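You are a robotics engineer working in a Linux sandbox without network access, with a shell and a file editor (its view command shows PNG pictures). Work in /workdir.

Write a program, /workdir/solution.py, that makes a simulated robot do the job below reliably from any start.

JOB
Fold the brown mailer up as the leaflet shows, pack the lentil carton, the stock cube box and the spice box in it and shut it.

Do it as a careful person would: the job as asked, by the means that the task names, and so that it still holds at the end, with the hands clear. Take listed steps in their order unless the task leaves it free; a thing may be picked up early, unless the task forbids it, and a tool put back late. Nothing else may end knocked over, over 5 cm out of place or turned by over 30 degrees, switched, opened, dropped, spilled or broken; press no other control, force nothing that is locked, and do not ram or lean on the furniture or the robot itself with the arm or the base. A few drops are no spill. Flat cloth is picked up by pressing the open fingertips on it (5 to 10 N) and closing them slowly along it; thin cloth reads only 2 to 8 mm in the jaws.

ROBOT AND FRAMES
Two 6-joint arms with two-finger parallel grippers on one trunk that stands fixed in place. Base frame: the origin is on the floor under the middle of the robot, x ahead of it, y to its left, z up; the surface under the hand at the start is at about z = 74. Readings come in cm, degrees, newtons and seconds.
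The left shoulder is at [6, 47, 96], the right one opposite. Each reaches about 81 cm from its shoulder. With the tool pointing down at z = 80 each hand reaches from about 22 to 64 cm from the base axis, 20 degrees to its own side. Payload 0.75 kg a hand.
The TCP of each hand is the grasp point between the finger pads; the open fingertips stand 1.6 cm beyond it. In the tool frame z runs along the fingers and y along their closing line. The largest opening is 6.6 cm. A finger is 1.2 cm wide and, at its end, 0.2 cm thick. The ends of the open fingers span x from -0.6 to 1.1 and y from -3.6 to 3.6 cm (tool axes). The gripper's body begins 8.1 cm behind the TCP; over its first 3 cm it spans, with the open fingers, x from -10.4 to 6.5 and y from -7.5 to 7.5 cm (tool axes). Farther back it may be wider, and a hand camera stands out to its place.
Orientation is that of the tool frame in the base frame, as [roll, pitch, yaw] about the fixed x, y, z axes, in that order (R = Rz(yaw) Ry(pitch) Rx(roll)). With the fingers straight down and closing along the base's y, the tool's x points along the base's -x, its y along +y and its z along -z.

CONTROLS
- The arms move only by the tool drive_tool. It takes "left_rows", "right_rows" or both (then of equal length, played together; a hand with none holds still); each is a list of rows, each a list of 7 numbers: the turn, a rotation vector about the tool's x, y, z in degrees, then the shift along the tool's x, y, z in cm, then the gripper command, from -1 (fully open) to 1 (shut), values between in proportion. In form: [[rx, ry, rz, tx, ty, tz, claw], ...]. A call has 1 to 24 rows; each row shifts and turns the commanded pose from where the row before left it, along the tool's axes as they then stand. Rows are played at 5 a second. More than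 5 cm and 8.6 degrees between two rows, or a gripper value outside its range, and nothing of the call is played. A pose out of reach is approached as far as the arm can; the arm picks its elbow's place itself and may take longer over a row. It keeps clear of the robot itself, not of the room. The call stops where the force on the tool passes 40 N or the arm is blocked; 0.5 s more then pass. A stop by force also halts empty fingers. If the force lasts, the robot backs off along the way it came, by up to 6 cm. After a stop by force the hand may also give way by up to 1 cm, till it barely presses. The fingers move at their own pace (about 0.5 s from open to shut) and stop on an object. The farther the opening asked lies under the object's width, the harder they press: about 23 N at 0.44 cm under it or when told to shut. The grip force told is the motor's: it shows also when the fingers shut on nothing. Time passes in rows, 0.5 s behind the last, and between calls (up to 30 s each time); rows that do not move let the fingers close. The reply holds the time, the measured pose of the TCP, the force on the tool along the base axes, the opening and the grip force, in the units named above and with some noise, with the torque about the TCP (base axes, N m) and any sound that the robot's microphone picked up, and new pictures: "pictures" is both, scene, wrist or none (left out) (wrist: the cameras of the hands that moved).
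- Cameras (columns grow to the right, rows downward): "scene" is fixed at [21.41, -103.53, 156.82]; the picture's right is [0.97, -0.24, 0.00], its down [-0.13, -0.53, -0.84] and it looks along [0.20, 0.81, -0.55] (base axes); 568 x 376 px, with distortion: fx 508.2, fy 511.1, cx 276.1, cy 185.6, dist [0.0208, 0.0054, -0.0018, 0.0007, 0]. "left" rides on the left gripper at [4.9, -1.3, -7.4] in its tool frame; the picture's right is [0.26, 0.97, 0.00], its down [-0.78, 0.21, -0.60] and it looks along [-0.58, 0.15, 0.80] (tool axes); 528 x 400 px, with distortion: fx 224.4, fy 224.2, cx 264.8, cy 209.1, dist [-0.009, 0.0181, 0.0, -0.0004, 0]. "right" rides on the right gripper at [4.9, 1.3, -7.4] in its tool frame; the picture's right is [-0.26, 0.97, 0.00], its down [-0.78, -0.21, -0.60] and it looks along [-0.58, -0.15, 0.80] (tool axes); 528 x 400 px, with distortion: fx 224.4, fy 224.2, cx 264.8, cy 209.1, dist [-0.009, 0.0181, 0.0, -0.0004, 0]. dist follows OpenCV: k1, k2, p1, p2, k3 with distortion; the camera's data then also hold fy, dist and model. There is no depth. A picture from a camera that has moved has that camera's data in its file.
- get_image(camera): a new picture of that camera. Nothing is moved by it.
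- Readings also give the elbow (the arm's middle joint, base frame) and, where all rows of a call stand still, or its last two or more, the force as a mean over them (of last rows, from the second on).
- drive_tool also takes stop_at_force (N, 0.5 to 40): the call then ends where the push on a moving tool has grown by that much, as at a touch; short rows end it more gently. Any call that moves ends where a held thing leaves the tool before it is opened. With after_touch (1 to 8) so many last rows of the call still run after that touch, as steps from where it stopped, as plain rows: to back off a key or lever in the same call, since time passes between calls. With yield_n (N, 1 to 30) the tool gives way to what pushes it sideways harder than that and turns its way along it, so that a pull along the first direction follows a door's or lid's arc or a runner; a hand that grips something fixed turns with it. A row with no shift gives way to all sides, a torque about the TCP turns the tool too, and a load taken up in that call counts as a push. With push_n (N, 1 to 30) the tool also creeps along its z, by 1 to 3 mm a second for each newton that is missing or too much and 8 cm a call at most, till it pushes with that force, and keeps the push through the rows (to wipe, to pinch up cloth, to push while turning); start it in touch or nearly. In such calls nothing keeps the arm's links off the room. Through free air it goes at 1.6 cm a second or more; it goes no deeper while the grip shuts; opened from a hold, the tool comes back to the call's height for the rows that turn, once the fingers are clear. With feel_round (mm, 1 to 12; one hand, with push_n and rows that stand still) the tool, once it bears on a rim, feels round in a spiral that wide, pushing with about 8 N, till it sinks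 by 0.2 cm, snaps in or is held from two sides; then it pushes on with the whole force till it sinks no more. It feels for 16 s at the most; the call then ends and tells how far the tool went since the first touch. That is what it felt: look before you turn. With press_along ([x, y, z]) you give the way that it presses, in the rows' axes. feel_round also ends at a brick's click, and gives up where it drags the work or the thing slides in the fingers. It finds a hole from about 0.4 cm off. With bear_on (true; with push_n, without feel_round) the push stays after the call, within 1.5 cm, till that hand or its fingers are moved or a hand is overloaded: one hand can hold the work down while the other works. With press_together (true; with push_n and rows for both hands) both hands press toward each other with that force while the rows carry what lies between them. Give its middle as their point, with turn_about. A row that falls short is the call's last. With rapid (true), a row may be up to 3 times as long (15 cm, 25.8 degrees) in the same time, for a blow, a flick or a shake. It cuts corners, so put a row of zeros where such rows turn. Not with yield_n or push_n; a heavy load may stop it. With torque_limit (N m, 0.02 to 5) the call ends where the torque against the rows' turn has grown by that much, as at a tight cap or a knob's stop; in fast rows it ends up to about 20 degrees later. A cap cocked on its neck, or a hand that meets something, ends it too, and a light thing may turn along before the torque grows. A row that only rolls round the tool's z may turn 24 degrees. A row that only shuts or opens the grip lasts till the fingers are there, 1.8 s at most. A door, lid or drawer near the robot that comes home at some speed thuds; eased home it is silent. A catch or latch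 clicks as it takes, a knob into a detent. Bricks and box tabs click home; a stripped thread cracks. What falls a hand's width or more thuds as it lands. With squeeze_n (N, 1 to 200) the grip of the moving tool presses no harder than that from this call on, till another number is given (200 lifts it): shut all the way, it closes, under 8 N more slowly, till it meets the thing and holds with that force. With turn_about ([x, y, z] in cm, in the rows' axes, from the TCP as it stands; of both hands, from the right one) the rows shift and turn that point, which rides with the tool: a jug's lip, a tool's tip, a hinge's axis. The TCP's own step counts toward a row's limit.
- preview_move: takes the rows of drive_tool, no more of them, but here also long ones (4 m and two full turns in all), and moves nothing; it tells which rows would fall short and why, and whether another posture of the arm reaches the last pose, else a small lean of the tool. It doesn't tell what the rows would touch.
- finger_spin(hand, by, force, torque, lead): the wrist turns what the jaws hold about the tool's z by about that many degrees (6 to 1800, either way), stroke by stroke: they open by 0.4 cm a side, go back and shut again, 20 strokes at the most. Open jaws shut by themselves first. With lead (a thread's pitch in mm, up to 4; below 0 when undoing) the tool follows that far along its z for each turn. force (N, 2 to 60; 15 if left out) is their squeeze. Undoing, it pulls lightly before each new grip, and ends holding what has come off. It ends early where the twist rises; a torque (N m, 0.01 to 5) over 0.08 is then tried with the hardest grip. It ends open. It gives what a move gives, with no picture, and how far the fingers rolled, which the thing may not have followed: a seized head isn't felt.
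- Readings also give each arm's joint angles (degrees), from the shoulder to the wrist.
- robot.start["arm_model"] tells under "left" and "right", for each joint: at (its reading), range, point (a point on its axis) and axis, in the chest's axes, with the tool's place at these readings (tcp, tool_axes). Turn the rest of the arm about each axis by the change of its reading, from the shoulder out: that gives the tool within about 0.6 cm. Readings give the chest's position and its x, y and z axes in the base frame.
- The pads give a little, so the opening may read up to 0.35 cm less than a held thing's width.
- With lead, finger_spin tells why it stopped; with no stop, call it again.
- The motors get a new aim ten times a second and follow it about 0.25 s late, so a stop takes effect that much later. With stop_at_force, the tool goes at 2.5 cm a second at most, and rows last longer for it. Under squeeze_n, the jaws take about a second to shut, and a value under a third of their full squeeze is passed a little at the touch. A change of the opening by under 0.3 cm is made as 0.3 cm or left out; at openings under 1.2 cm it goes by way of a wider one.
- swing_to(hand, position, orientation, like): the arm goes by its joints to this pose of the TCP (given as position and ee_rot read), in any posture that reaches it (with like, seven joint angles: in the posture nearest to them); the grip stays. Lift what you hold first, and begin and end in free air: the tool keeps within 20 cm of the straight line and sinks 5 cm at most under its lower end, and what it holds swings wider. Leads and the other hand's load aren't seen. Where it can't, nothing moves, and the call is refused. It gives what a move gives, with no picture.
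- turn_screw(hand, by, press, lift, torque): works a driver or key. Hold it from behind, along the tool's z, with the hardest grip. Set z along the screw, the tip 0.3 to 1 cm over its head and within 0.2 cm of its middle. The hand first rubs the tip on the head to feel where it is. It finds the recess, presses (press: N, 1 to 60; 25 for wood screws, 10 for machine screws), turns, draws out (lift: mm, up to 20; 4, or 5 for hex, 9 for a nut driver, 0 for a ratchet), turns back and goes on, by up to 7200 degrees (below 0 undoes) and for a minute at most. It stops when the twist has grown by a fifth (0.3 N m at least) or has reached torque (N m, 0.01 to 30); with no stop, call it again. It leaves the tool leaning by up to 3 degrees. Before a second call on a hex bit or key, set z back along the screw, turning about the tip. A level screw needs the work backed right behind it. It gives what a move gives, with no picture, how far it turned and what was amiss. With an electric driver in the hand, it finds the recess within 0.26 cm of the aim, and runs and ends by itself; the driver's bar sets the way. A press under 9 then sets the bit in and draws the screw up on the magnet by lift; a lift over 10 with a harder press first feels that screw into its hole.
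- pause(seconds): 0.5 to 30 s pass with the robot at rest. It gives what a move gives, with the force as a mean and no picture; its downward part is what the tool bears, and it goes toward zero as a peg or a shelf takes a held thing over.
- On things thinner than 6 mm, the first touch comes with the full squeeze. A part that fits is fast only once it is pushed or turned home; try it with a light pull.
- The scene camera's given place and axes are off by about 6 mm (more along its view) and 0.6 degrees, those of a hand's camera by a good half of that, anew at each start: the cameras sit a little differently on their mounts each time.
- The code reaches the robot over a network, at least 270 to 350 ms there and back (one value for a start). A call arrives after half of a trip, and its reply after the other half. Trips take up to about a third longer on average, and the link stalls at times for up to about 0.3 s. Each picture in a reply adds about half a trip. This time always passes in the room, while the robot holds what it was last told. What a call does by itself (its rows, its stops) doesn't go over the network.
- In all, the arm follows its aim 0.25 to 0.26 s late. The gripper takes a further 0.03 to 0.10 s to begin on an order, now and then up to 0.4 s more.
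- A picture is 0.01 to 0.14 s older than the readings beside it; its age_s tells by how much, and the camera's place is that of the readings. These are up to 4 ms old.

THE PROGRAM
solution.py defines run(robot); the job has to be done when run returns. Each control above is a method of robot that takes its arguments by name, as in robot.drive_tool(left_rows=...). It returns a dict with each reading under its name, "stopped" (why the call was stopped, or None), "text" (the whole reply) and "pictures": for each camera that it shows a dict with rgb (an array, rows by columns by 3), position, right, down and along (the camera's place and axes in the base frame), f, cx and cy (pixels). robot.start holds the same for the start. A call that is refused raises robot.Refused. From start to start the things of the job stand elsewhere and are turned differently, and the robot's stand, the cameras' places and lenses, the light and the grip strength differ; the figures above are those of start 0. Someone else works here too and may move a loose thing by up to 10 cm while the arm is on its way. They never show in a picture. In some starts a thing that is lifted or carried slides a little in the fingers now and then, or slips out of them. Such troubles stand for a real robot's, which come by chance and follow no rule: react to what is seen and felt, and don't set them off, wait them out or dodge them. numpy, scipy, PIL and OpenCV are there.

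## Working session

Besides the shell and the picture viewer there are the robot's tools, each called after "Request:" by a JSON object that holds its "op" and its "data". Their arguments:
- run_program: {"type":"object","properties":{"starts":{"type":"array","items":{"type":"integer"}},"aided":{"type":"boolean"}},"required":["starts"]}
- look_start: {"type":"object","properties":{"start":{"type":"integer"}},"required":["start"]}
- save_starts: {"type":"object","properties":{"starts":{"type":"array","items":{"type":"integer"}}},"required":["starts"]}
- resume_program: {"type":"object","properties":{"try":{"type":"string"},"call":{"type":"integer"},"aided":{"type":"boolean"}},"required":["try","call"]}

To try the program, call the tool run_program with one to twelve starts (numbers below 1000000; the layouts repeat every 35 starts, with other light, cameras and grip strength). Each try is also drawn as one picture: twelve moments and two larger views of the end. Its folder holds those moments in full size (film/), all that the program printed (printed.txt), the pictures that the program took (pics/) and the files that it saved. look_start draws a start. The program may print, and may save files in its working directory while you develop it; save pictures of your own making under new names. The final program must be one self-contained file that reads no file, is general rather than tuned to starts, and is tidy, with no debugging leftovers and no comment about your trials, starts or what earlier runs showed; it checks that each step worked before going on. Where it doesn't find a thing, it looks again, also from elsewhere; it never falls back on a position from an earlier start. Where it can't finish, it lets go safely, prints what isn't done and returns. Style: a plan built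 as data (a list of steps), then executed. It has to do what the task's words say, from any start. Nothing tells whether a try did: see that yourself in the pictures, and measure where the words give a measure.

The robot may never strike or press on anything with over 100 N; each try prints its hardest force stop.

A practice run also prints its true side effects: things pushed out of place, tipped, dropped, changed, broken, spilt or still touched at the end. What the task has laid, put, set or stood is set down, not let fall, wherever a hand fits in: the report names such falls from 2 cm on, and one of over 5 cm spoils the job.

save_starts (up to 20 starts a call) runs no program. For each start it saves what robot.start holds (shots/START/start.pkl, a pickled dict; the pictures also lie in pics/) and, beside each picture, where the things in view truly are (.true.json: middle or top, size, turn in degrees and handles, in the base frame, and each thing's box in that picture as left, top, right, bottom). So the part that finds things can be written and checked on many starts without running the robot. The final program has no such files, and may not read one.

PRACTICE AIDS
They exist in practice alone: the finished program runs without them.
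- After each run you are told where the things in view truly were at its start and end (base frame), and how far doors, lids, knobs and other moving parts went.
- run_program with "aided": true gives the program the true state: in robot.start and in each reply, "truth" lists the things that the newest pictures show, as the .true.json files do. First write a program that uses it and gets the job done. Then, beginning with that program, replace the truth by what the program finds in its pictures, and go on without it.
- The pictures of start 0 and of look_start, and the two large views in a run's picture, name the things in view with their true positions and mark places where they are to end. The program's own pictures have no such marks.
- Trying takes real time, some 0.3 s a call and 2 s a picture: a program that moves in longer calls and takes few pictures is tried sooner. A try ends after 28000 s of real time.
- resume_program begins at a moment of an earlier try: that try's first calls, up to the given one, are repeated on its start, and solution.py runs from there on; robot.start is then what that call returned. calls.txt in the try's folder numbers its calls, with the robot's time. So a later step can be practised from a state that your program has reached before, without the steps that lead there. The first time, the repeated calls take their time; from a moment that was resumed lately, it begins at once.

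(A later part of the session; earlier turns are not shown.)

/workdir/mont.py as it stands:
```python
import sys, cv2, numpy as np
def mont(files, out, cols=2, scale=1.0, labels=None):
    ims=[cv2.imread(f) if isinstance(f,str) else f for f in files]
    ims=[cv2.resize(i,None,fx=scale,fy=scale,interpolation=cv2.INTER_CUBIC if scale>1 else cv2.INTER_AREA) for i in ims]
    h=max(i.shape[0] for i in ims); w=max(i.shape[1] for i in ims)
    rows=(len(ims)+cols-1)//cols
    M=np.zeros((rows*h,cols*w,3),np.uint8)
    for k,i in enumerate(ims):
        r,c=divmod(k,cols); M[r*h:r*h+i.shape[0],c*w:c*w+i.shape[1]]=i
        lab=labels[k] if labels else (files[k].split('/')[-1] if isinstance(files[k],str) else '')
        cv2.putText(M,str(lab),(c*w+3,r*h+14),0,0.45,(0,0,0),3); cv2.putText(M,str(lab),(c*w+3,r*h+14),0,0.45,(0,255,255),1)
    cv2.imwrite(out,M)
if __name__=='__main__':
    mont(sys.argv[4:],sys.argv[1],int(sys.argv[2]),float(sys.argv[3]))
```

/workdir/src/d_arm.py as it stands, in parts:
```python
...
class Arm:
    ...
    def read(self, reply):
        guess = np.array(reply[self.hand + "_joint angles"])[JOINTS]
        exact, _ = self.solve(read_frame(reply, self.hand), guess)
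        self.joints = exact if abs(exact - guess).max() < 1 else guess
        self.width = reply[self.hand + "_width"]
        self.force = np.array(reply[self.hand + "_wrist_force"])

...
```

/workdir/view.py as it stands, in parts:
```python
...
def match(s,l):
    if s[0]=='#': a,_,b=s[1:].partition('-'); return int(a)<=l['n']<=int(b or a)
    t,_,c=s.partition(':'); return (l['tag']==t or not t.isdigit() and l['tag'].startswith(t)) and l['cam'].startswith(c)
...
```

Request:
{"op": "resume_program", "data": {"try": "068_start9", "call": 694, "aided": true}}

```text
start 9: the program ran to its end; ended at 1504 s after 88 calls; force stops 0; side effects: none; picture: runs/069_start9/film.png
truly, at the start (base frame, cm): brown mailer middle [34.4, -4.4, 74.1], turned -81.0 degrees; lentil carton middle [41.4, 27.6, 74.9], turned -57.0 degrees; brown mailer inside top [34.8, -4.3, 74.3], turned -81.0 degrees; stock cube box middle [47.1, 17.8, 74.9], turned -55.0 degrees; spice box middle [55.4, -20.4, 74.9], turned -55.0 degrees; brown mailer right outer wall middle [36.4, -17.0, 74.1], turned to -0.0 degrees (shut 90.0, open 0.0); brown mailer right front ear middle [27.7, -17.6, 74.1], turned to -0.0 degrees (shut 90.0, open 0.0); brown mailer right wall top middle [36.9, -20.1, 74.1], turned to 0.0 degrees (shut 90.0, open 0.0); brown mailer right inner wall middle [37.4, -23.3, 74.1], turned to 0.0 degrees (shut 90.0, open 0.0); brown mailer front wall middle [25.8, -5.7, 74.1], turned to 0.0 degrees (shut 90.0, open 0.0); brown mailer right back ear middle [44.9, -15.0, 74.1], turned to 0.0 degrees (shut 90.0, open 0.0); brown mailer back wall middle [43.2, -3.0, 74.1], turned to -0.0 degrees (shut 90.0, open 0.0); brown mailer left inner wall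 middle [31.5, 14.6, 74.1], turned to 0.0 degrees (shut 90.0, open 0.0); brown mailer left wall top middle [32.0, 11.4, 74.1], turned to 0.0 degrees (shut 90.0, open 0.0); brown mailer left outer wall middle [32.5, 8.2, 74.1], turned to -0.0 degrees (shut 90.0, open 0.0); brown mailer left back ear middle [41.1, 8.9, 74.1], turned to 0.0 degrees (shut 90.0, open 0.0)
truly, at the end (base frame, cm): brown mailer middle [39.7, 2.0, 74.1], turned -91.0 degrees; brown mailer right lid wing middle [39.4, -8.8, 79.7], turned to 5.3 degrees (shut 90.0, open 0.0); brown mailer right inner wall middle [39.4, -12.1, 77.1], turned to 68.4 degrees (shut 90.0, open 0.0); brown mailer left wall top middle [39.9, 11.5, 79.9], turned to 93.7 degrees (shut 90.0, open 0.0); brown mailer right wall top middle [39.4, -13.8, 74.7], turned to 61.3 degrees (shut 90.0, open 0.0); brown mailer right front ear middle [36.2, -7.5, 77.0], turned to 88.6 degrees (shut 90.0, open 0.0); brown mailer left outer wall middle [39.9, 11.8, 77.1], turned to 89.5 degrees (shut 90.0, open 0.0); brown mailer left lid wing middle [39.8, 10.5, 77.8], turned to 96.1 degrees (shut 90.0, open 0.0); brown mailer left inner wall middle [39.9, 11.1, 77.1], turned to 85.6 degrees (shut 90.0, open 0.0); brown mailer right outer wall middle [39.5, -10.8, 74.2], turned to 1.9 degrees (shut 90.0, open 0.0); brown mailer right back ear middle [42.7, -7.6, 76.9], turned to 88.7 degrees (shut 90.0, open 0.0); eight-sided hub middle [26.0, -38.5, 77.9], turned -90.0 degrees; brown mailer lid middle [39.7, 2.0, 79.9], turned to 88.9 degrees (shut 90.0, open 0.0); brown mailer tuck flap middle [34.0, 2.1, 77.4], turned to 90.7 degrees (shut 90.0, open 0.0); brown mailer front wall middle [33.8, 2.1, 77.0], turned to 89.1 degrees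 (shut 90.0, open 0.0); marble foot middle [40.0, -38.5, 76.7], turned -90.0 degrees
truly, parts that move: brown mailer right outer wall turns from 90 (shut) to 0 (open) degrees: -0 at the start, -0.2 to 90.5 on the way, 1.9 at the end; brown mailer right front ear turns from 90 (shut) to 0 (open) degrees: -0 at the start, -36.4 to 156.3 on the way, 88.6 at the end; brown mailer right wall top turns from 90 (shut) to 0 (open) degrees: 0 at the start, -0.4 to 98.4 on the way, 61.3 at the end; brown mailer right inner wall turns from 90 (shut) to 0 (open) degrees: 0 at the start, -0.1 to 106.5 on the way, 68.4 at the end; brown mailer front wall turns from 90 (shut) to 0 (open) degrees: 0 at the start, 0 to 148.7 on the way, 89.1 at the end; brown mailer right back ear turns from 90 (shut) to 0 (open) degrees: 0 at the start, -17.8 to 162.4 on the way, 88.7 at the end; brown mailer back wall turns from 90 (shut) to 0 (open) degrees: -0 at the start, -0 to 149.6 on the way, 91.3 at the end; brown mailer left inner wall turns from 90 (shut) to 0 (open) degrees: 0 at the start, 0 to 109.3 on the way, 85.6 at the end
FAILED at 29 shut the lid: it does not look right
```

```bash
cd /workdir; cut -c1-190 runs/069_start9/dev.txt; python3 view.py 69 tuck:l shut:l
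```

```text
29 shut the lid #695
  try
   [tuck1641] [-0.6  0.9] -3.8 t0 lid=1 Lt=94 Li=85 Lw=96 Ri=60 Rw=13 | l [-9.  24.1  8.9] e[-0.   0.1 -0.1] w6.61 F[1. 0. 2.]
   [tuck1641] [-0.6  0.9] -3.8 t0 lid=1 Lt=94 Li=85 Lw=96 Ri=60 Rw=13 | l [-9.1 24.1  8.9] e[-0.1  0.1 -0.1] w6.61 F[ 0. -0.  2.]
   [tuck1642] [-0.6  0.9] -3.8 t0 lid=1 Lt=94 Li=85 Lw=96 Ri=60 Rw=13 | l [-9.1 24.1  8.9] e[-0.1  0.1 -0.1] w6.61 F[0. 1. 1.]
   [tuck1642] [-0.6  0.9] -3.8 t0 lid=3 flap=64 Lt=94 Li=85 Lw=96 Ri=60 Rw=13 | l [-9.1 24.1  8.9] e[-0.1  0.1 -0.1] w6.61 F[-1.  2.  1.]
   [tuck1642] [-0.6  0.9] -3.8 t0 lid=7 flap=74 Lt=94 Lw=96 Ri=60 Rw=13 | l [-9.1 24.1  8.9] e[-0.1  0.1 -0.1] w6.61 F[ 1. -0.  2.]
   [tuck1642] [-0.6  0.9] -3.8 t0 lid=6 flap=94 Lt=94 Lw=96 Ri=60 Rw=13 | l [-9.1 24.1  8.9] e[-0.1  0.1 -0.1] w6.61 F[-0.  1.  2.]
   [tuck1642] [-0.6  0.9] -3.8 t0 lid=3 flap=116 Lt=94 Lw=96 Ri=60 Rw=13 | l [-9.1 24.1  8.9] e[-0.1  0.1 -0.1] w6.61 F[0. 1. 1.]
   [tuck1643] [-0.5  0.9] -3.8 t0 lid=7 flap=111 Lt=94 Lw=96 Ri=60 Rw=13 | l [-9.1 24.1  8.8] e[-0.1  0.1 -0.2] w6.61 F[0. 0. 1.]
   [tuck1643] [-0.5  0.9] -3.8 t0 lid=21 flap=108 Lt=94 Li=86 Lw=96 Ri=60 Rw=13 | l [-9.1 24.1  8.8] e[-0.1  0.1 -0.2] w6.61 F[ 0. -1.  1.]
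   [tuck1643] [-0.5  0.9] -3.8 t0 lid=29 flap=108 Lt=94 Li=86 Lw=96 Ri=60 Rw=13 | l [-9.1 24.1  8.8] e[-0.1  0.1 -0.2] w6.61 F[0. 1. 0.]
   [tuck1643] [-0.4  0.9] -3.8 t0 lid=36 flap=106 Lt=94 Li=86 Lw=96 Ri=60 Rw=13 | l [-9.1 24.1  8.8] e[-0.1  0.1 -0.2] w6.61 F[-1.  1.  1.]
   [tuck1643] [0.4 0.6] -2.0 t0 lid=42 flap=107 Lt=94 Li=86 Lw=96 Ri=60 Rw=13 | l [-9.1 24.1  8.8] e[-0.1  0.1 -0.2] w6.61 F[0. 1. 1.]
   [tuck1643] [0.4 0.6] -2.0 t0 lid=49 flap=107 Lt=94 Li=86 Lw=96 Ri=60 Rw=13 | l [-9.1 24.1  8.8] e[-0.1  0.1 -0.2] w6.61 F[ 0. -0.  1.] r [-2.5 -0.6 11.6] e[-0.   0.1  0.4] w3.7 F[0. 0. 5.
   [tuck1643] [0.4 0.6] -2.0 t0 lid=57 flap=105 Lt=94 Lw=96 Ro=13 Ri=60 Rw=12 | l [-9.1 24.1  8.8] e[-0.1  0.1 -0.2] w6.61 F[-0.  1.  0.] r [-3.2 -0.6 10.5] e[-0.2  0.2  0.2] w3.7 F[-0.  1. 
   [tuck1643] [0.4 0.5] -1.7 t0 lid=62 flap=104 Lt=94 Lw=96 Ro=12 Ri=61 Rw=9 | l [-9.1 24.1  8.8] e[-0.1  0.1 -0.2] w6.61 F[ 1. -1.  1.] r [-3.6 -0.6  9.6] e[-0.2  0.1  0.1] w3.72 F[0. 2. 4.
   [tuck1643] [0.5 0.5] -1.3 t0 lid=68 flap=104 Lt=94 Lw=96 Ro=10 Ri=63 Rw=9 | l [-9.1 24.1  8.8] e[-0.1  0.1 -0.2] w6.61 F[-0. -0.  1.] r [-3.8 -0.7  8.7] e[-0.1  0.1  0. ] w3.72 F[1. 4. 5.
   [tuck1643] [0.6 0.4] -1.3 t0 lid=72 flap=102 Lt=94 Lw=96 Ro=8 Ri=64 Rw=8 | l [-9.1 24.1  8.8] e[-0.1  0.1 -0.2] w6.61 F[ 1. -0.  1.] r [-3.9 -0.8  8. ] e[-0. -0. -0.] w3.72 F[1. 3. 5.]
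   [shut1663] [0.6 0.4] -1.3 t0 lid=73 flap=102 Lt=94 Lw=96 Ro=7 Ri=64 Rw=8 | l [-9.2 24.2  8.8] e[-0.2  0.2 -0.2] w6.61 F[ 0. -0.  0.] r [-4.2 -0.8  8.1] e[-0.1 -0.1 -0.2] w4.31 F[-0. -0. -
   [shut1663] [0.6 0.4] -1.3 t0 lid=73 flap=102 Lt=94 Lw=96 Ro=7 Ri=64 Rw=8 | l [-9.1 24.2  8.8] e[-0.1  0.2 -0.2] w6.61 F[ 0. -0.  1.] r [-4.6 -0.8  8.2] e[ 0.  -0.1 -0.2] w5.21 F[-0. -1. -
   [shut1663] [0.6 0.4] -1.3 t0 lid=73 flap=102 Lt=94 Lw=96 Ro=7 Ri=64 Rw=8 | l [-9.1 24.2  8.8] e[-0.1  0.2 -0.2] w6.61 F[ 0. -1. -0.] r [-5.  -0.8  8.6] e[ 0.1 -0.1 -0. ] w6.02 F[-1. -2. -
   [shut1666] [0.6 0.4] -1.3 t0 lid=79 flap=99 Lt=94 Lw=96 Ro=5 Ri=66 Rw=8 | l [-9.1 24.2  8.8] e[-0.1  0.2 -0.2] w6.61 F[ 1. -0. -0.] r [-5.2 -0.8  7.8] e[ 0.2 -0.1  0. ] w6.02 F[-3. -3.  5
   [shut1666] [0.6 0.4] -1.3 t0 lid=85 flap=95 Lt=94 Lw=96 Ro=2 Ri=68 Rw=7 | l [-9.1 24.2  8.8] e[-0.1  0.2 -0.2] w6.61 F[ 1.  0. -1.] r [-5.3 -0.7  7. ] e[0.3 0.1 0.2] w6.02 F[-1. -1.  5.]
   [shut1666] [0.6 0.4] -1.3 t0 lid=89 flap=91 Lt=94 Lw=96 Ro=1 Ri=69 Rw=6 | l [-9.1 24.2  8.8] e[-0.1  0.2 -0.2] w6.61 F[-0. -0. -0.] r [-5.3 -0.7  6.3] e[ 0.3  0.  -0. ] w6.02 F[ 0. -0.  5
   [shut1668] [0.6 0.4] -1.3 t0 lid=89 flap=91 Lt=94 Lw=96 Ro=2 Ri=68 Rw=5 | l [-9.1 24.2  8.8] e[-0.1  0.2 -0.2] w6.61 F[ 0. -0.  0.] r [-5.7 -0.8  7.1] e[-0.1 -0.  -0.1] w6.02 F[ 5.  4. -4
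   [shut1668] [0.6 0.4] -1.3 t0 lid=89 flap=91 Lt=94 Li=86 Lw=96 Ri=68 Rw=5 | l [-9.1 24.2  8.8] e[-0.1  0.2 -0.2] w6.61 F[-0.  0.  0.]
   [shut1668] [0.6 0.4] -1.3 t0 lid=89 Lt=94 Li=86 Lw=96 Ro=2 Rt=61 Ri=68 Rw=5 | l [-9.1 24.2  8.8] e[-0.1  0.2 -0.2] w6.61 F[ 0. -0.  1.]
  look [39.6 -4.2] -2.1 q[0.53] err [-0.1 -5.9] -0.5 lid=70/89 flap=92/91 Lw=90/96 Ro=90/2 Rt=90/61 Ri=90/68 Rw=91/5
FAILED at 29 shut the lid: it does not look right
runs/069_start9 26
```

View /workdir/v/a.png

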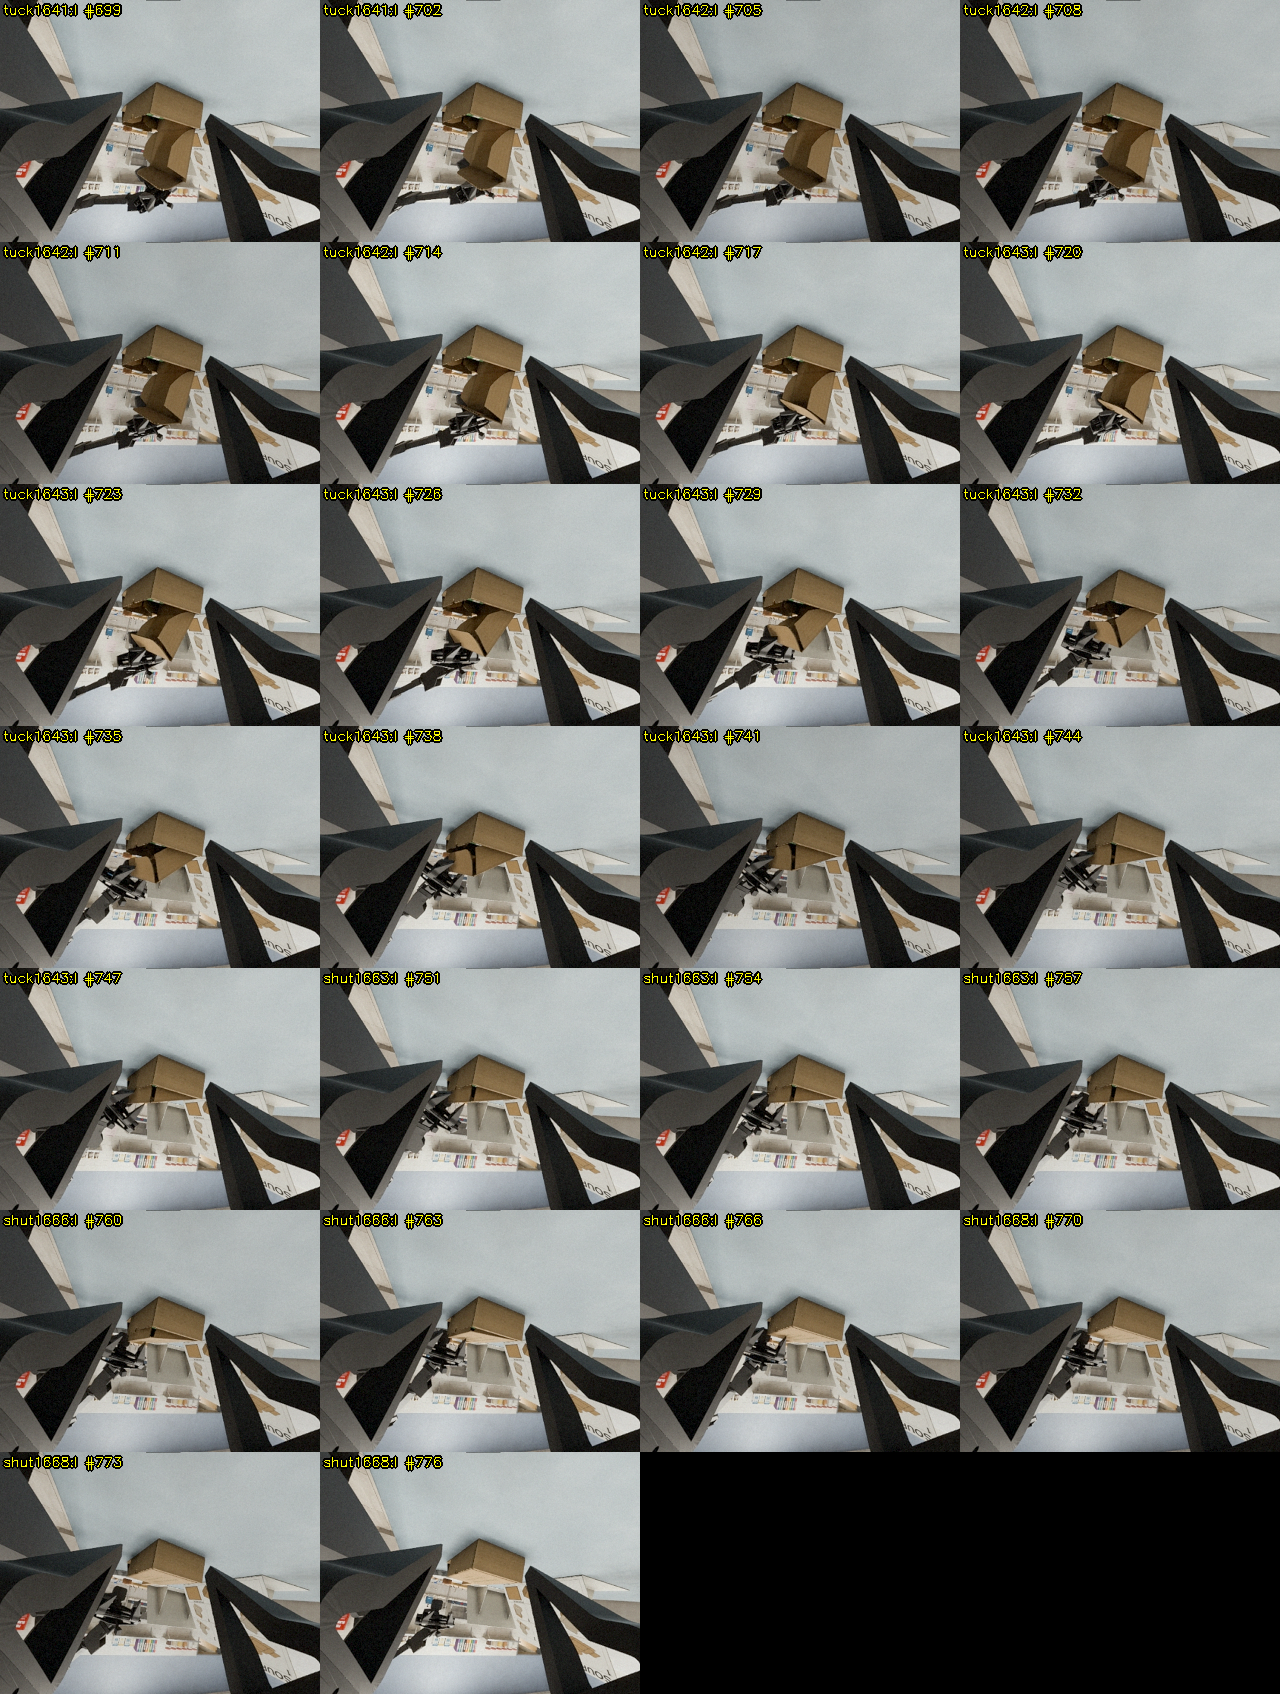

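```bash
cd /workdir && cat > t22.py <<'EOF'
import glob,re,sys,numpy as np
P={}
for r in sorted(glob.glob('runs/06[5-8]*')):
    try: T=open(r+'/dev.txt').read().split('\n')
    except OSError: continue
    pose=None
    for l in T:
        m=re.match(r'(\d+) .* #(\d+)$',l)
        if m and pose: P.setdefault(int(m[1]),[]).append(pose)
        m=re.match(r'  look \[(.*?)\] (\S+)',l)
        if m: pose=[*map(float,m[1].split()),float(m[2])]
for n,p in sorted(P.items()):
    p=np.array(p); print(n,len(p),p.min(0).round(1),np.median(p,0).round(1),p.max(0).round(1))
EOF
python3 t22.py
```

```text
1 22 [ 28.7  -7.8 -19.6] [33.9 -3.   4.5] [36.6  7.1 24.4]
2 22 [ 28.7  -7.8 -19.6] [33.9 -3.   4.5] [36.6  7.1 24.4]
3 22 [ 28.7  -7.8 -19.6] [33.9 -3.   4.5] [36.6  7.1 24.4]
4 22 [ 28.7  -7.8 -19.6] [33.9 -3.   4.5] [36.6  7.1 24.4]
5 22 [33.   0.7 11.1] [33.8  1.2 13. ] [34.2  1.8 16.1]
6 22 [33.   1.  11.6] [33.6  1.4 13.4] [34.2  2.9 16.6]
7 22 [32.8  1.4 10.6] [33.4  2.  14.4] [34.1  3.9 17.9]
8 22 [32.6 -0.2 10.5] [33.4  1.4 14.2] [35.1  3.5 18.5]
9 20 [32.7 -0.3 10.3] [33.5  1.2 13.2] [34.4  3.  17.9]
10 20 [33.9 -1.3 14.7] [35.6  0.6 25.5] [36.8  2.2 31.6]
11 20 [41.7  3.4  1. ] [42.   3.6  2.6] [42.3  4.1  4. ]
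12 20 [40.5  3.5  1. ] [41.7  4.   3. ] [42.1  4.6  9.3]
13 20 [40.5  3.3  1.1] [41.8  3.8  3.1] [42.2  4.5  9.2]
14 20 [40.6  3.3  1.1] [41.8  3.9  3.4] [42.3  4.7  9.1]
15 19 [40.8  3.5  1.1] [41.9  3.9  3. ] [42.3  4.7  8.8]
16 19 [40.9  3.5  1.3] [41.8  4.   3.9] [42.3  4.8  8.7]
17 19 [41.4  9.8 -1. ] [41.6 10.5  0.6] [42.3 10.7  3.9]
18 16 [39.8  9.9 -2.9] [41.6 10.4 -0.4] [42.2 11.5  2.4]
19 16 [39.9  9.9 -3. ] [41.6 10.3 -0.2] [42.2 11.5  2.4]
20 16 [38.2  0.7 -2.7] [38.6  1.3 -0.2] [39.5  1.7  1.1]
21 15 [38.2  0.7 -2.7] [38.6  1.4  0. ] [39.5  1.7  1.1]
22 15 [38.2  0.7 -2.7] [38.6  1.4  0. ] [39.5  1.7  1.1]
23 15 [38.2  0.7 -2.7] [38.6  1.4  0. ] [39.5  1.7  1.1]
24 14 [38.2  0.7 -2.7] [38.8  1.3  0.2] [39.5  1.7  1.1]
25 13 [38.2  0.9 -2.7] [38.6  1.4  0.3] [39.5  1.7  1.1]
26 12 [38.2  1.  -3.8] [38.6  1.5 -0.5] [39.4  3.   1. ]
27 12 [38.3  1.1 -3.9] [38.7  1.5 -0.6] [39.5  3.   0.9]
28 12 [37.2  0.7 -7.8] [38.2  1.4 -5.2] [39.6  2.4  0.9]
29 9 [37.9  0.7 -3.1] [38.5  1.2 -1.1] [39.3  1.6  0.9]
```

```bash
cd /workdir && grep -n "look(" src/[a-k]_*.py | grep -v "^src/g_track.py.*def"; cat dry.py | head -70; cat src/f_find.py
```

```text
src/f_find.py:122:    look(cell)
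src/k_plan.py:19:        look(cell, {name: usual for name, (_, usual, _) in ranges.items()})
src/k_plan.py:31:        look(cell)
"""kinematic dry run of the whole plan: python3 dry.py layout [v]"""
import glob,pickle,sys,traceback,numpy as np,lib0
G={'__name__':'sol'}; exec(''.join(open(f).read() for f in sorted(glob.glob('src/[a-z]_*.py'))),G); globals().update({k:v for k,v in G.items() if not k.startswith('__')})
from scipy.spatial import cKDTree
np.set_printoptions(linewidth=200,suppress=True,precision=1)
def boxpts(x,y,z,d=0.8):
    g=np.stack(np.meshgrid(*[np.linspace(a,b,int(abs(b-a)/d)+2) for a,b in (x,y,z)],indexing='ij'),-1)
    m=np.ones(g.shape[:3],bool); m[1:-1,1:-1,1:-1]=False; return g[m]
BODY={h:dict(rail=boxpts((-3.2,3.2),(-7.5,7.5),(-8.1,-12.5),1.3),cam=boxpts((3.2,6.5),(-SIDE[h]*1.3-2.3,-SIDE[h]*1.3+2.3),(-7,-11),1.3),stalk=boxpts((-10.4,-3),(-1.2,1.2),(-8.1,-11),1.3),wrist=boxpts((-3.2,3.2),(-3.2,3.2),(-12.5,-24),2)) for h in HANDS}
def gripper(hand,w):
    sh=[(x,f*(w/2+y),1.68-d) for f in (-1,1) for d in np.arange(0,8.1,1) for x in (-0.1-0.34*d,0.9+0.21*d) for y in (0.09*d,0.42*d)]
    return dict(finger=np.array(sh),**BODY[hand])
_g=np.stack(np.meshgrid(np.arange(-12,29,0.6),np.arange(-22.4,22.5,0.6)),-1).reshape(-1,2)
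PP={n:np.c_[_g[in_panel(n,_g)],np.full(in_panel(n,_g).sum(),0.15)] for n in PANELS}
def card(box,angles): fr=panel_frames(angles); return box.out(np.concatenate([fr[n].out(PP[n]) for n in PANELS]))
def cyl(p,x,y,r,h): return np.hypot(np.maximum(np.hypot(p[:,0]-x,p[:,1]-y)-r,0),np.maximum(p[:,2]-TABLE-h,0)).min()
def good_gap(p,good,place):
    q=abs(place.into(p)-(0,0,0.9))-(good.length/2,good.width/2,0.9); return np.linalg.norm(np.maximum(q,0),axis=1).min()
def fresh(i=14):
    st=pickle.load(open(f'shots/{i}/start.pkl','rb'))
    class R: start=st; Refused=KeyError
    c=Cell(R); T=lib0.truth(i); m=T['brown mailer']; c.box=on_table(m['centre'][0]+0.8,m['centre'][1],m['yaw']+90)
    c.goods={g:on_table(T[g.name]['centre'][0]+0.8,T[g.name]['centre'][1],T[g.name]['yaw']+90) for g in GOODS}
    return c
LOW=[]
def dry(i,verbose=False,steps=range(1,99),limit=1.5):
    cell=fresh(i); worst={}; ctx={}
    def keep(k,d,lim=limit):
        if d<worst.get(k,(lim,))[0]: worst[k]=(d,[f.lineno for f in traceback.extract_stack() if f.filename=='<string>' and f.name not in('go','move','play','both','swing','lift_off')][-1:])
    def test(h,j,w,swing=False):
        a=cell.arms[h]; tool=a.nominal(j); m=np.minimum(j-a.limits[:,0],a.limits[:,1]-j); keep(f'{h[0]}.j{m.argmin()+1}',m.min(),5)
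        if not swing: keep(f'{h[0]}.sing',abs(j[4]),8)
        o=cell.arms['left' if h=='right' else 'right']; op=o.nominal(o.joints).out(np.concatenate(list(gripper(o.hand,o.opening).values()))); P=gripper(h,w)
        if np.linalg.norm(o.nominal(o.joints).p-tool.p)<30: keep('hands',cKDTree(op).query(tool.out(np.concatenate(list(P.values()))))[0].min(),2.5)
        for k,p in P.items():
            p=tool.out(p); n=f'{h[0]}.{k}'+('~' if swing else '')
            if k!='finger' or swing: keep(n+'-table',p[:,2].min()-TABLE,1); keep(n+'-card',ctx['tree'].query(p)[0].min(),limit if swing else 0.8)
            if ctx.get('n',0) in range(4,19): LOW.append(p[p[:,2]<TABLE+5])
            keep(n+'-platform',np.maximum(p[:,0]-17.5,p[:,2]-85).min(),1); keep(n+'-marble',min(cyl(p,40.8,-37,8,3),cyl(p,40.8,-37,3.5,9))); keep(n+'-hub',cyl(p,26.8,-36,5,6)); keep(n+'-cover',cyl(p,35.8,57,10,11))
            for g,pl in cell.goods.items():
                if g not in ctx['args'] or k!='finger': keep(n+'-'+g.name[:5],good_gap(p,g,pl),limit if k!='finger' else 0.6)
    def play(commands,**o):
        for h,fr in commands.items():
            a=cell.arms[h]
            for j,(_,w) in list(zip(ctx[h],fr))[::2]+[(a.aim,fr[-1])]: a.joints=j; a.opening=w; test(h,j,w)
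            a.width=a.opening if a.opening>0 else next((g.width for g in ctx['args'] if g in GOODS),6.0)
            if verbose: print('   ',h[0],len(fr),a.aim.round().astype(int),cell.box.into(a.tip.p))
    for h,a in cell.arms.items():
        def cf(j,lag,push,h=h,a=a): ctx.setdefault(h,[]).append(j); return a.nominal(j)
        a.command_for=cf
    move=cell.move
    def mv(**k): ctx['left']=[];ctx['right']=[]; move(**k)
    def swing_to(hand,like,**k):
        a=cell.arms[hand]; j0,j1=a.joints,np.delete(like,2)
        for s in np.linspace(0,1,12): test(hand,j0+s*(j1-j0),a.opening,True)
        a.joints=j1
        if verbose: print('    swing',hand[0],j1.round().astype(int))
        return dict(stopped=None,text='')
    cell.robot.swing_to=swing_to; cell.play=play; cell.move=mv; cell.settle=lambda *a:None; cell.picture=lambda *a:None
    def look(cell,expected=None):
        cell.angles.update(expected or {}); ctx['tree']=cKDTree(card(cell.box,cell.angles))
        for h in cell.hands.values(): make_ready(h)
    G['let_set']=lambda *a:None; G['rough_fit']=lambda p,b,*a:(b,); G['fine_fit']=lambda p,b,*a:(b,0,1); G['look']=look; G['find_good']=lambda c,g:c.goods[g]; G['fit_good']=lambda c,p,g,guess:(c.goods[g],1)
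    ctx['args']=(); look(cell); worst.clear()
    for n,step in enumerate(PLAN):
        if n not in steps: continue
        ctx['n']=n; ctx['args']=step.arguments; before=cell.box
        try: step.action(cell,*step.arguments); ok=step.check(cell)
        except Failed as e: ok=f'FAILED {e} {[f.lineno for f in traceback.extract_tb(sys.exc_info()[2])][1:3]}'
        if step.action in (drag_blank,slide_box):

# ---------------------------------------------------------------- finding the blank, and calibrating on it

def top_view(picture, z, step):
    """The pixels of a grid on a level plane, with which of them the picture shows."""
    x, y = np.meshgrid(np.arange(5, 80, step), np.arange(-50, 50, step), indexing="ij")
    grid = np.stack([x, y, np.full_like(x, z)], axis=-1)
    pixels = picture.project(grid)
    return grid, pixels, picture.inside(pixels) & (picture.sample(picture.free, pixels) > 0.99)


def find_blank(pictures):
    """The place of the flat blank that best matches the brown in these pictures, and how well it does."""
    step, evidence = 0.5, 0
    for picture in pictures:
        grid, pixels, shown = top_view(picture, TABLE + CARD, step)
        brown = (picture.sample(picture.warmth, pixels) - picture.cool) / (picture.warm - picture.cool)
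        brown[(abs(picture.sample(picture.green, pixels)) > 0.09) | (brown > 2.2)] = 0
        evidence = evidence + shown * np.clip(2 * brown - 1, -1, 1)
    evidence = np.pad(np.clip(evidence, -1, 1), 64).astype(np.float32)
    x, y = np.meshgrid(*[np.arange(-64, 65) * step] * 2, indexing="ij")
    best = (-1, None)
    for yaw in np.arange(-60, 61, 2.0):
        flat = np.stack([x, y, 0 * x], axis=-1) @ rot_z(yaw)
        card = np.any([in_panel(name, flat) for name in PANELS], axis=0).astype(np.uint8)
        rim = cv2.dilate(card, np.ones((9, 9), np.uint8)) - card
        match = cv2.matchTemplate(evidence, card.astype(np.float32) - rim, cv2.TM_CCORR) / (card.sum() + rim.sum())
        index = np.unravel_index(match.argmax(), match.shape)
        if match[index] > best[0]:
            best = (match[index], on_table(*grid[index][:2], yaw))
    return best[1], best[0]


def fit_camera(picture, box, angles, spread, reaches):
    """Moves the picture's frame till the mailer's edges fit; returns the fit's information and its size."""
    start, change = picture.frame, np.zeros(6)
    for reach in reaches:
        _, flat, seen, normal, _ = measure_skyline(picture, box, angles, reach, picture.frame)
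        points = box.out(flat)

        def gaps(x):
            return ((picture.project(points, start.nudged(x)) - seen) * normal).sum(axis=1)
        for _ in range(3):
            weight = 1 / (1 + (gaps(change) / (0.25 * reach)) ** 2)
            change, information = least_squares(lambda x: np.r_[gaps(x) * weight, x / spread], change, 1)
        picture.frame = start.nudged(change)
    return information, int((abs(gaps(change)) < 0.7).sum())


def add_view(cell, picture, rough):
    """Keeps a picture of the flat blank for the calibration, if enough of its outline fits."""
    spread = vec(0.8, 0.8, 0.8, 2.5, 2.5, 2.5) if rough else vec(0.4, 0.4, 0.4, 1, 1, 1)
    information, count = fit_camera(picture, cell.box, {}, spread, (24, 16, 10, 6, 3, 3) if rough else (10, 6, 3, 3))
    if count >= 50:
        floor = np.diag(vec(0.05, 0.05, 0.05, 0.15, 0.15, 0.15) ** 2) * (1 if picture.hand else 0.05)
        weight = np.linalg.cholesky(np.linalg.inv(np.linalg.inv(information) + floor)).T
        cell.views.append((picture.hand, picture.joints, cell.box.inverse() @ picture.frame, weight))
    return count >= 50


def calibrate(cell):
    """Fits both arms' errors, the scene camera and the blank's place to all views of the flat blank."""
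    scene = given_frame(cell.robot.start["pictures"]["scene"])
    spread = np.r_[np.tile([1.0, 1.0, 1.2, 2.5, 2.0, 2.5, 0.3, 0.3, 0.3, 0.06, 0.06, 0.12], 2),
                   [0.5, 0.5, 0.8, 0.4, 0.4, 0.4], [20, 20, 40]]
    start = cell.box

    def unpack(x):
        return {"left": x[:12], "right": x[12:24]}, scene.nudged(x[24:30]), start.nudged([*x[30:32], 0, 0, 0, x[32]])

    def misfits(x):
        errors, scene_frame, box = unpack(x)
        result = []
        for hand, joints, seen, weight in cell.views:
            arm = cell.arms.get(hand)
            camera = arm.true_tool(joints, errors[hand]) @ arm.mount if hand else scene_frame
            gap = (box @ seen).inverse() @ camera
            result.append(weight @ np.r_[gap.p, rotvec(gap.R)])
        return np.array(result)

    x, trust = np.zeros(33), np.ones((len(cell.views), 1))
    for _ in range(4):
        x, _ = least_squares(lambda x: np.r_[(misfits(x) * trust).ravel(), x / spread], x, 1)
        sizes = np.linalg.norm(misfits(x), axis=1, keepdims=True)
        trust = 1 / np.sqrt(1 + (sizes / 6) ** 2)
    errors, cell.scene, cell.box = unpack(x)
    for hand, arm in cell.arms.items():
        arm.errors = errors[hand]
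    return sizes.ravel()


LOOKOUTS = [((-2, -17, 19), (50, -5, 0)), ((0, -15, 9), (90, 0, 0)), ((-1, -12, 9), (90, 35, 70)),
            ((-4, -8, 9), (10, 20, 0)), ((2, -10, 9), (70, 35, -60))]


def survey(cell):
    """Finds the blank and learns each arm's errors from several views of it."""
    cell.views = []
    for hand, arm in cell.arms.items():
        arm.mount, share = fit_mount(cell.picture(hand), arm.mount, arm.width)
        if share < 0.5:
            raise Failed(f"the {hand} camera does not show its fingers")
    pictures = [cell.picture(camera) for camera in ("scene", *HANDS)]
    cell.box, _ = find_blank(pictures)
    for picture in pictures:
        add_view(cell, picture, True)
    calibrate(cell)
    for hand, arm in cell.arms.items():
        cell.swing(hand, arm.tip)
    for number, (p, angles) in enumerate(LOOKOUTS):
        centre = on_table(min(cell.box.p[0], 34), cell.box.p[1] / 2, 0)
        both(cell, lambda hand: [hand.at(p, angles, WIDEST, 4, frame=centre)])
        for hand in HANDS:
            add_view(cell, cell.picture(hand), number < 2)
        calibrate(cell)
    both(cell, lambda hand: [hand.here((0, -6, 6))])


def is_surveyed(cell):
    """Whether the blank still lies where it did while the arms were calibrated on it."""
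    before = cell.box
    look(cell)
    return near(before, cell.box, 0.5, 1.5)
```

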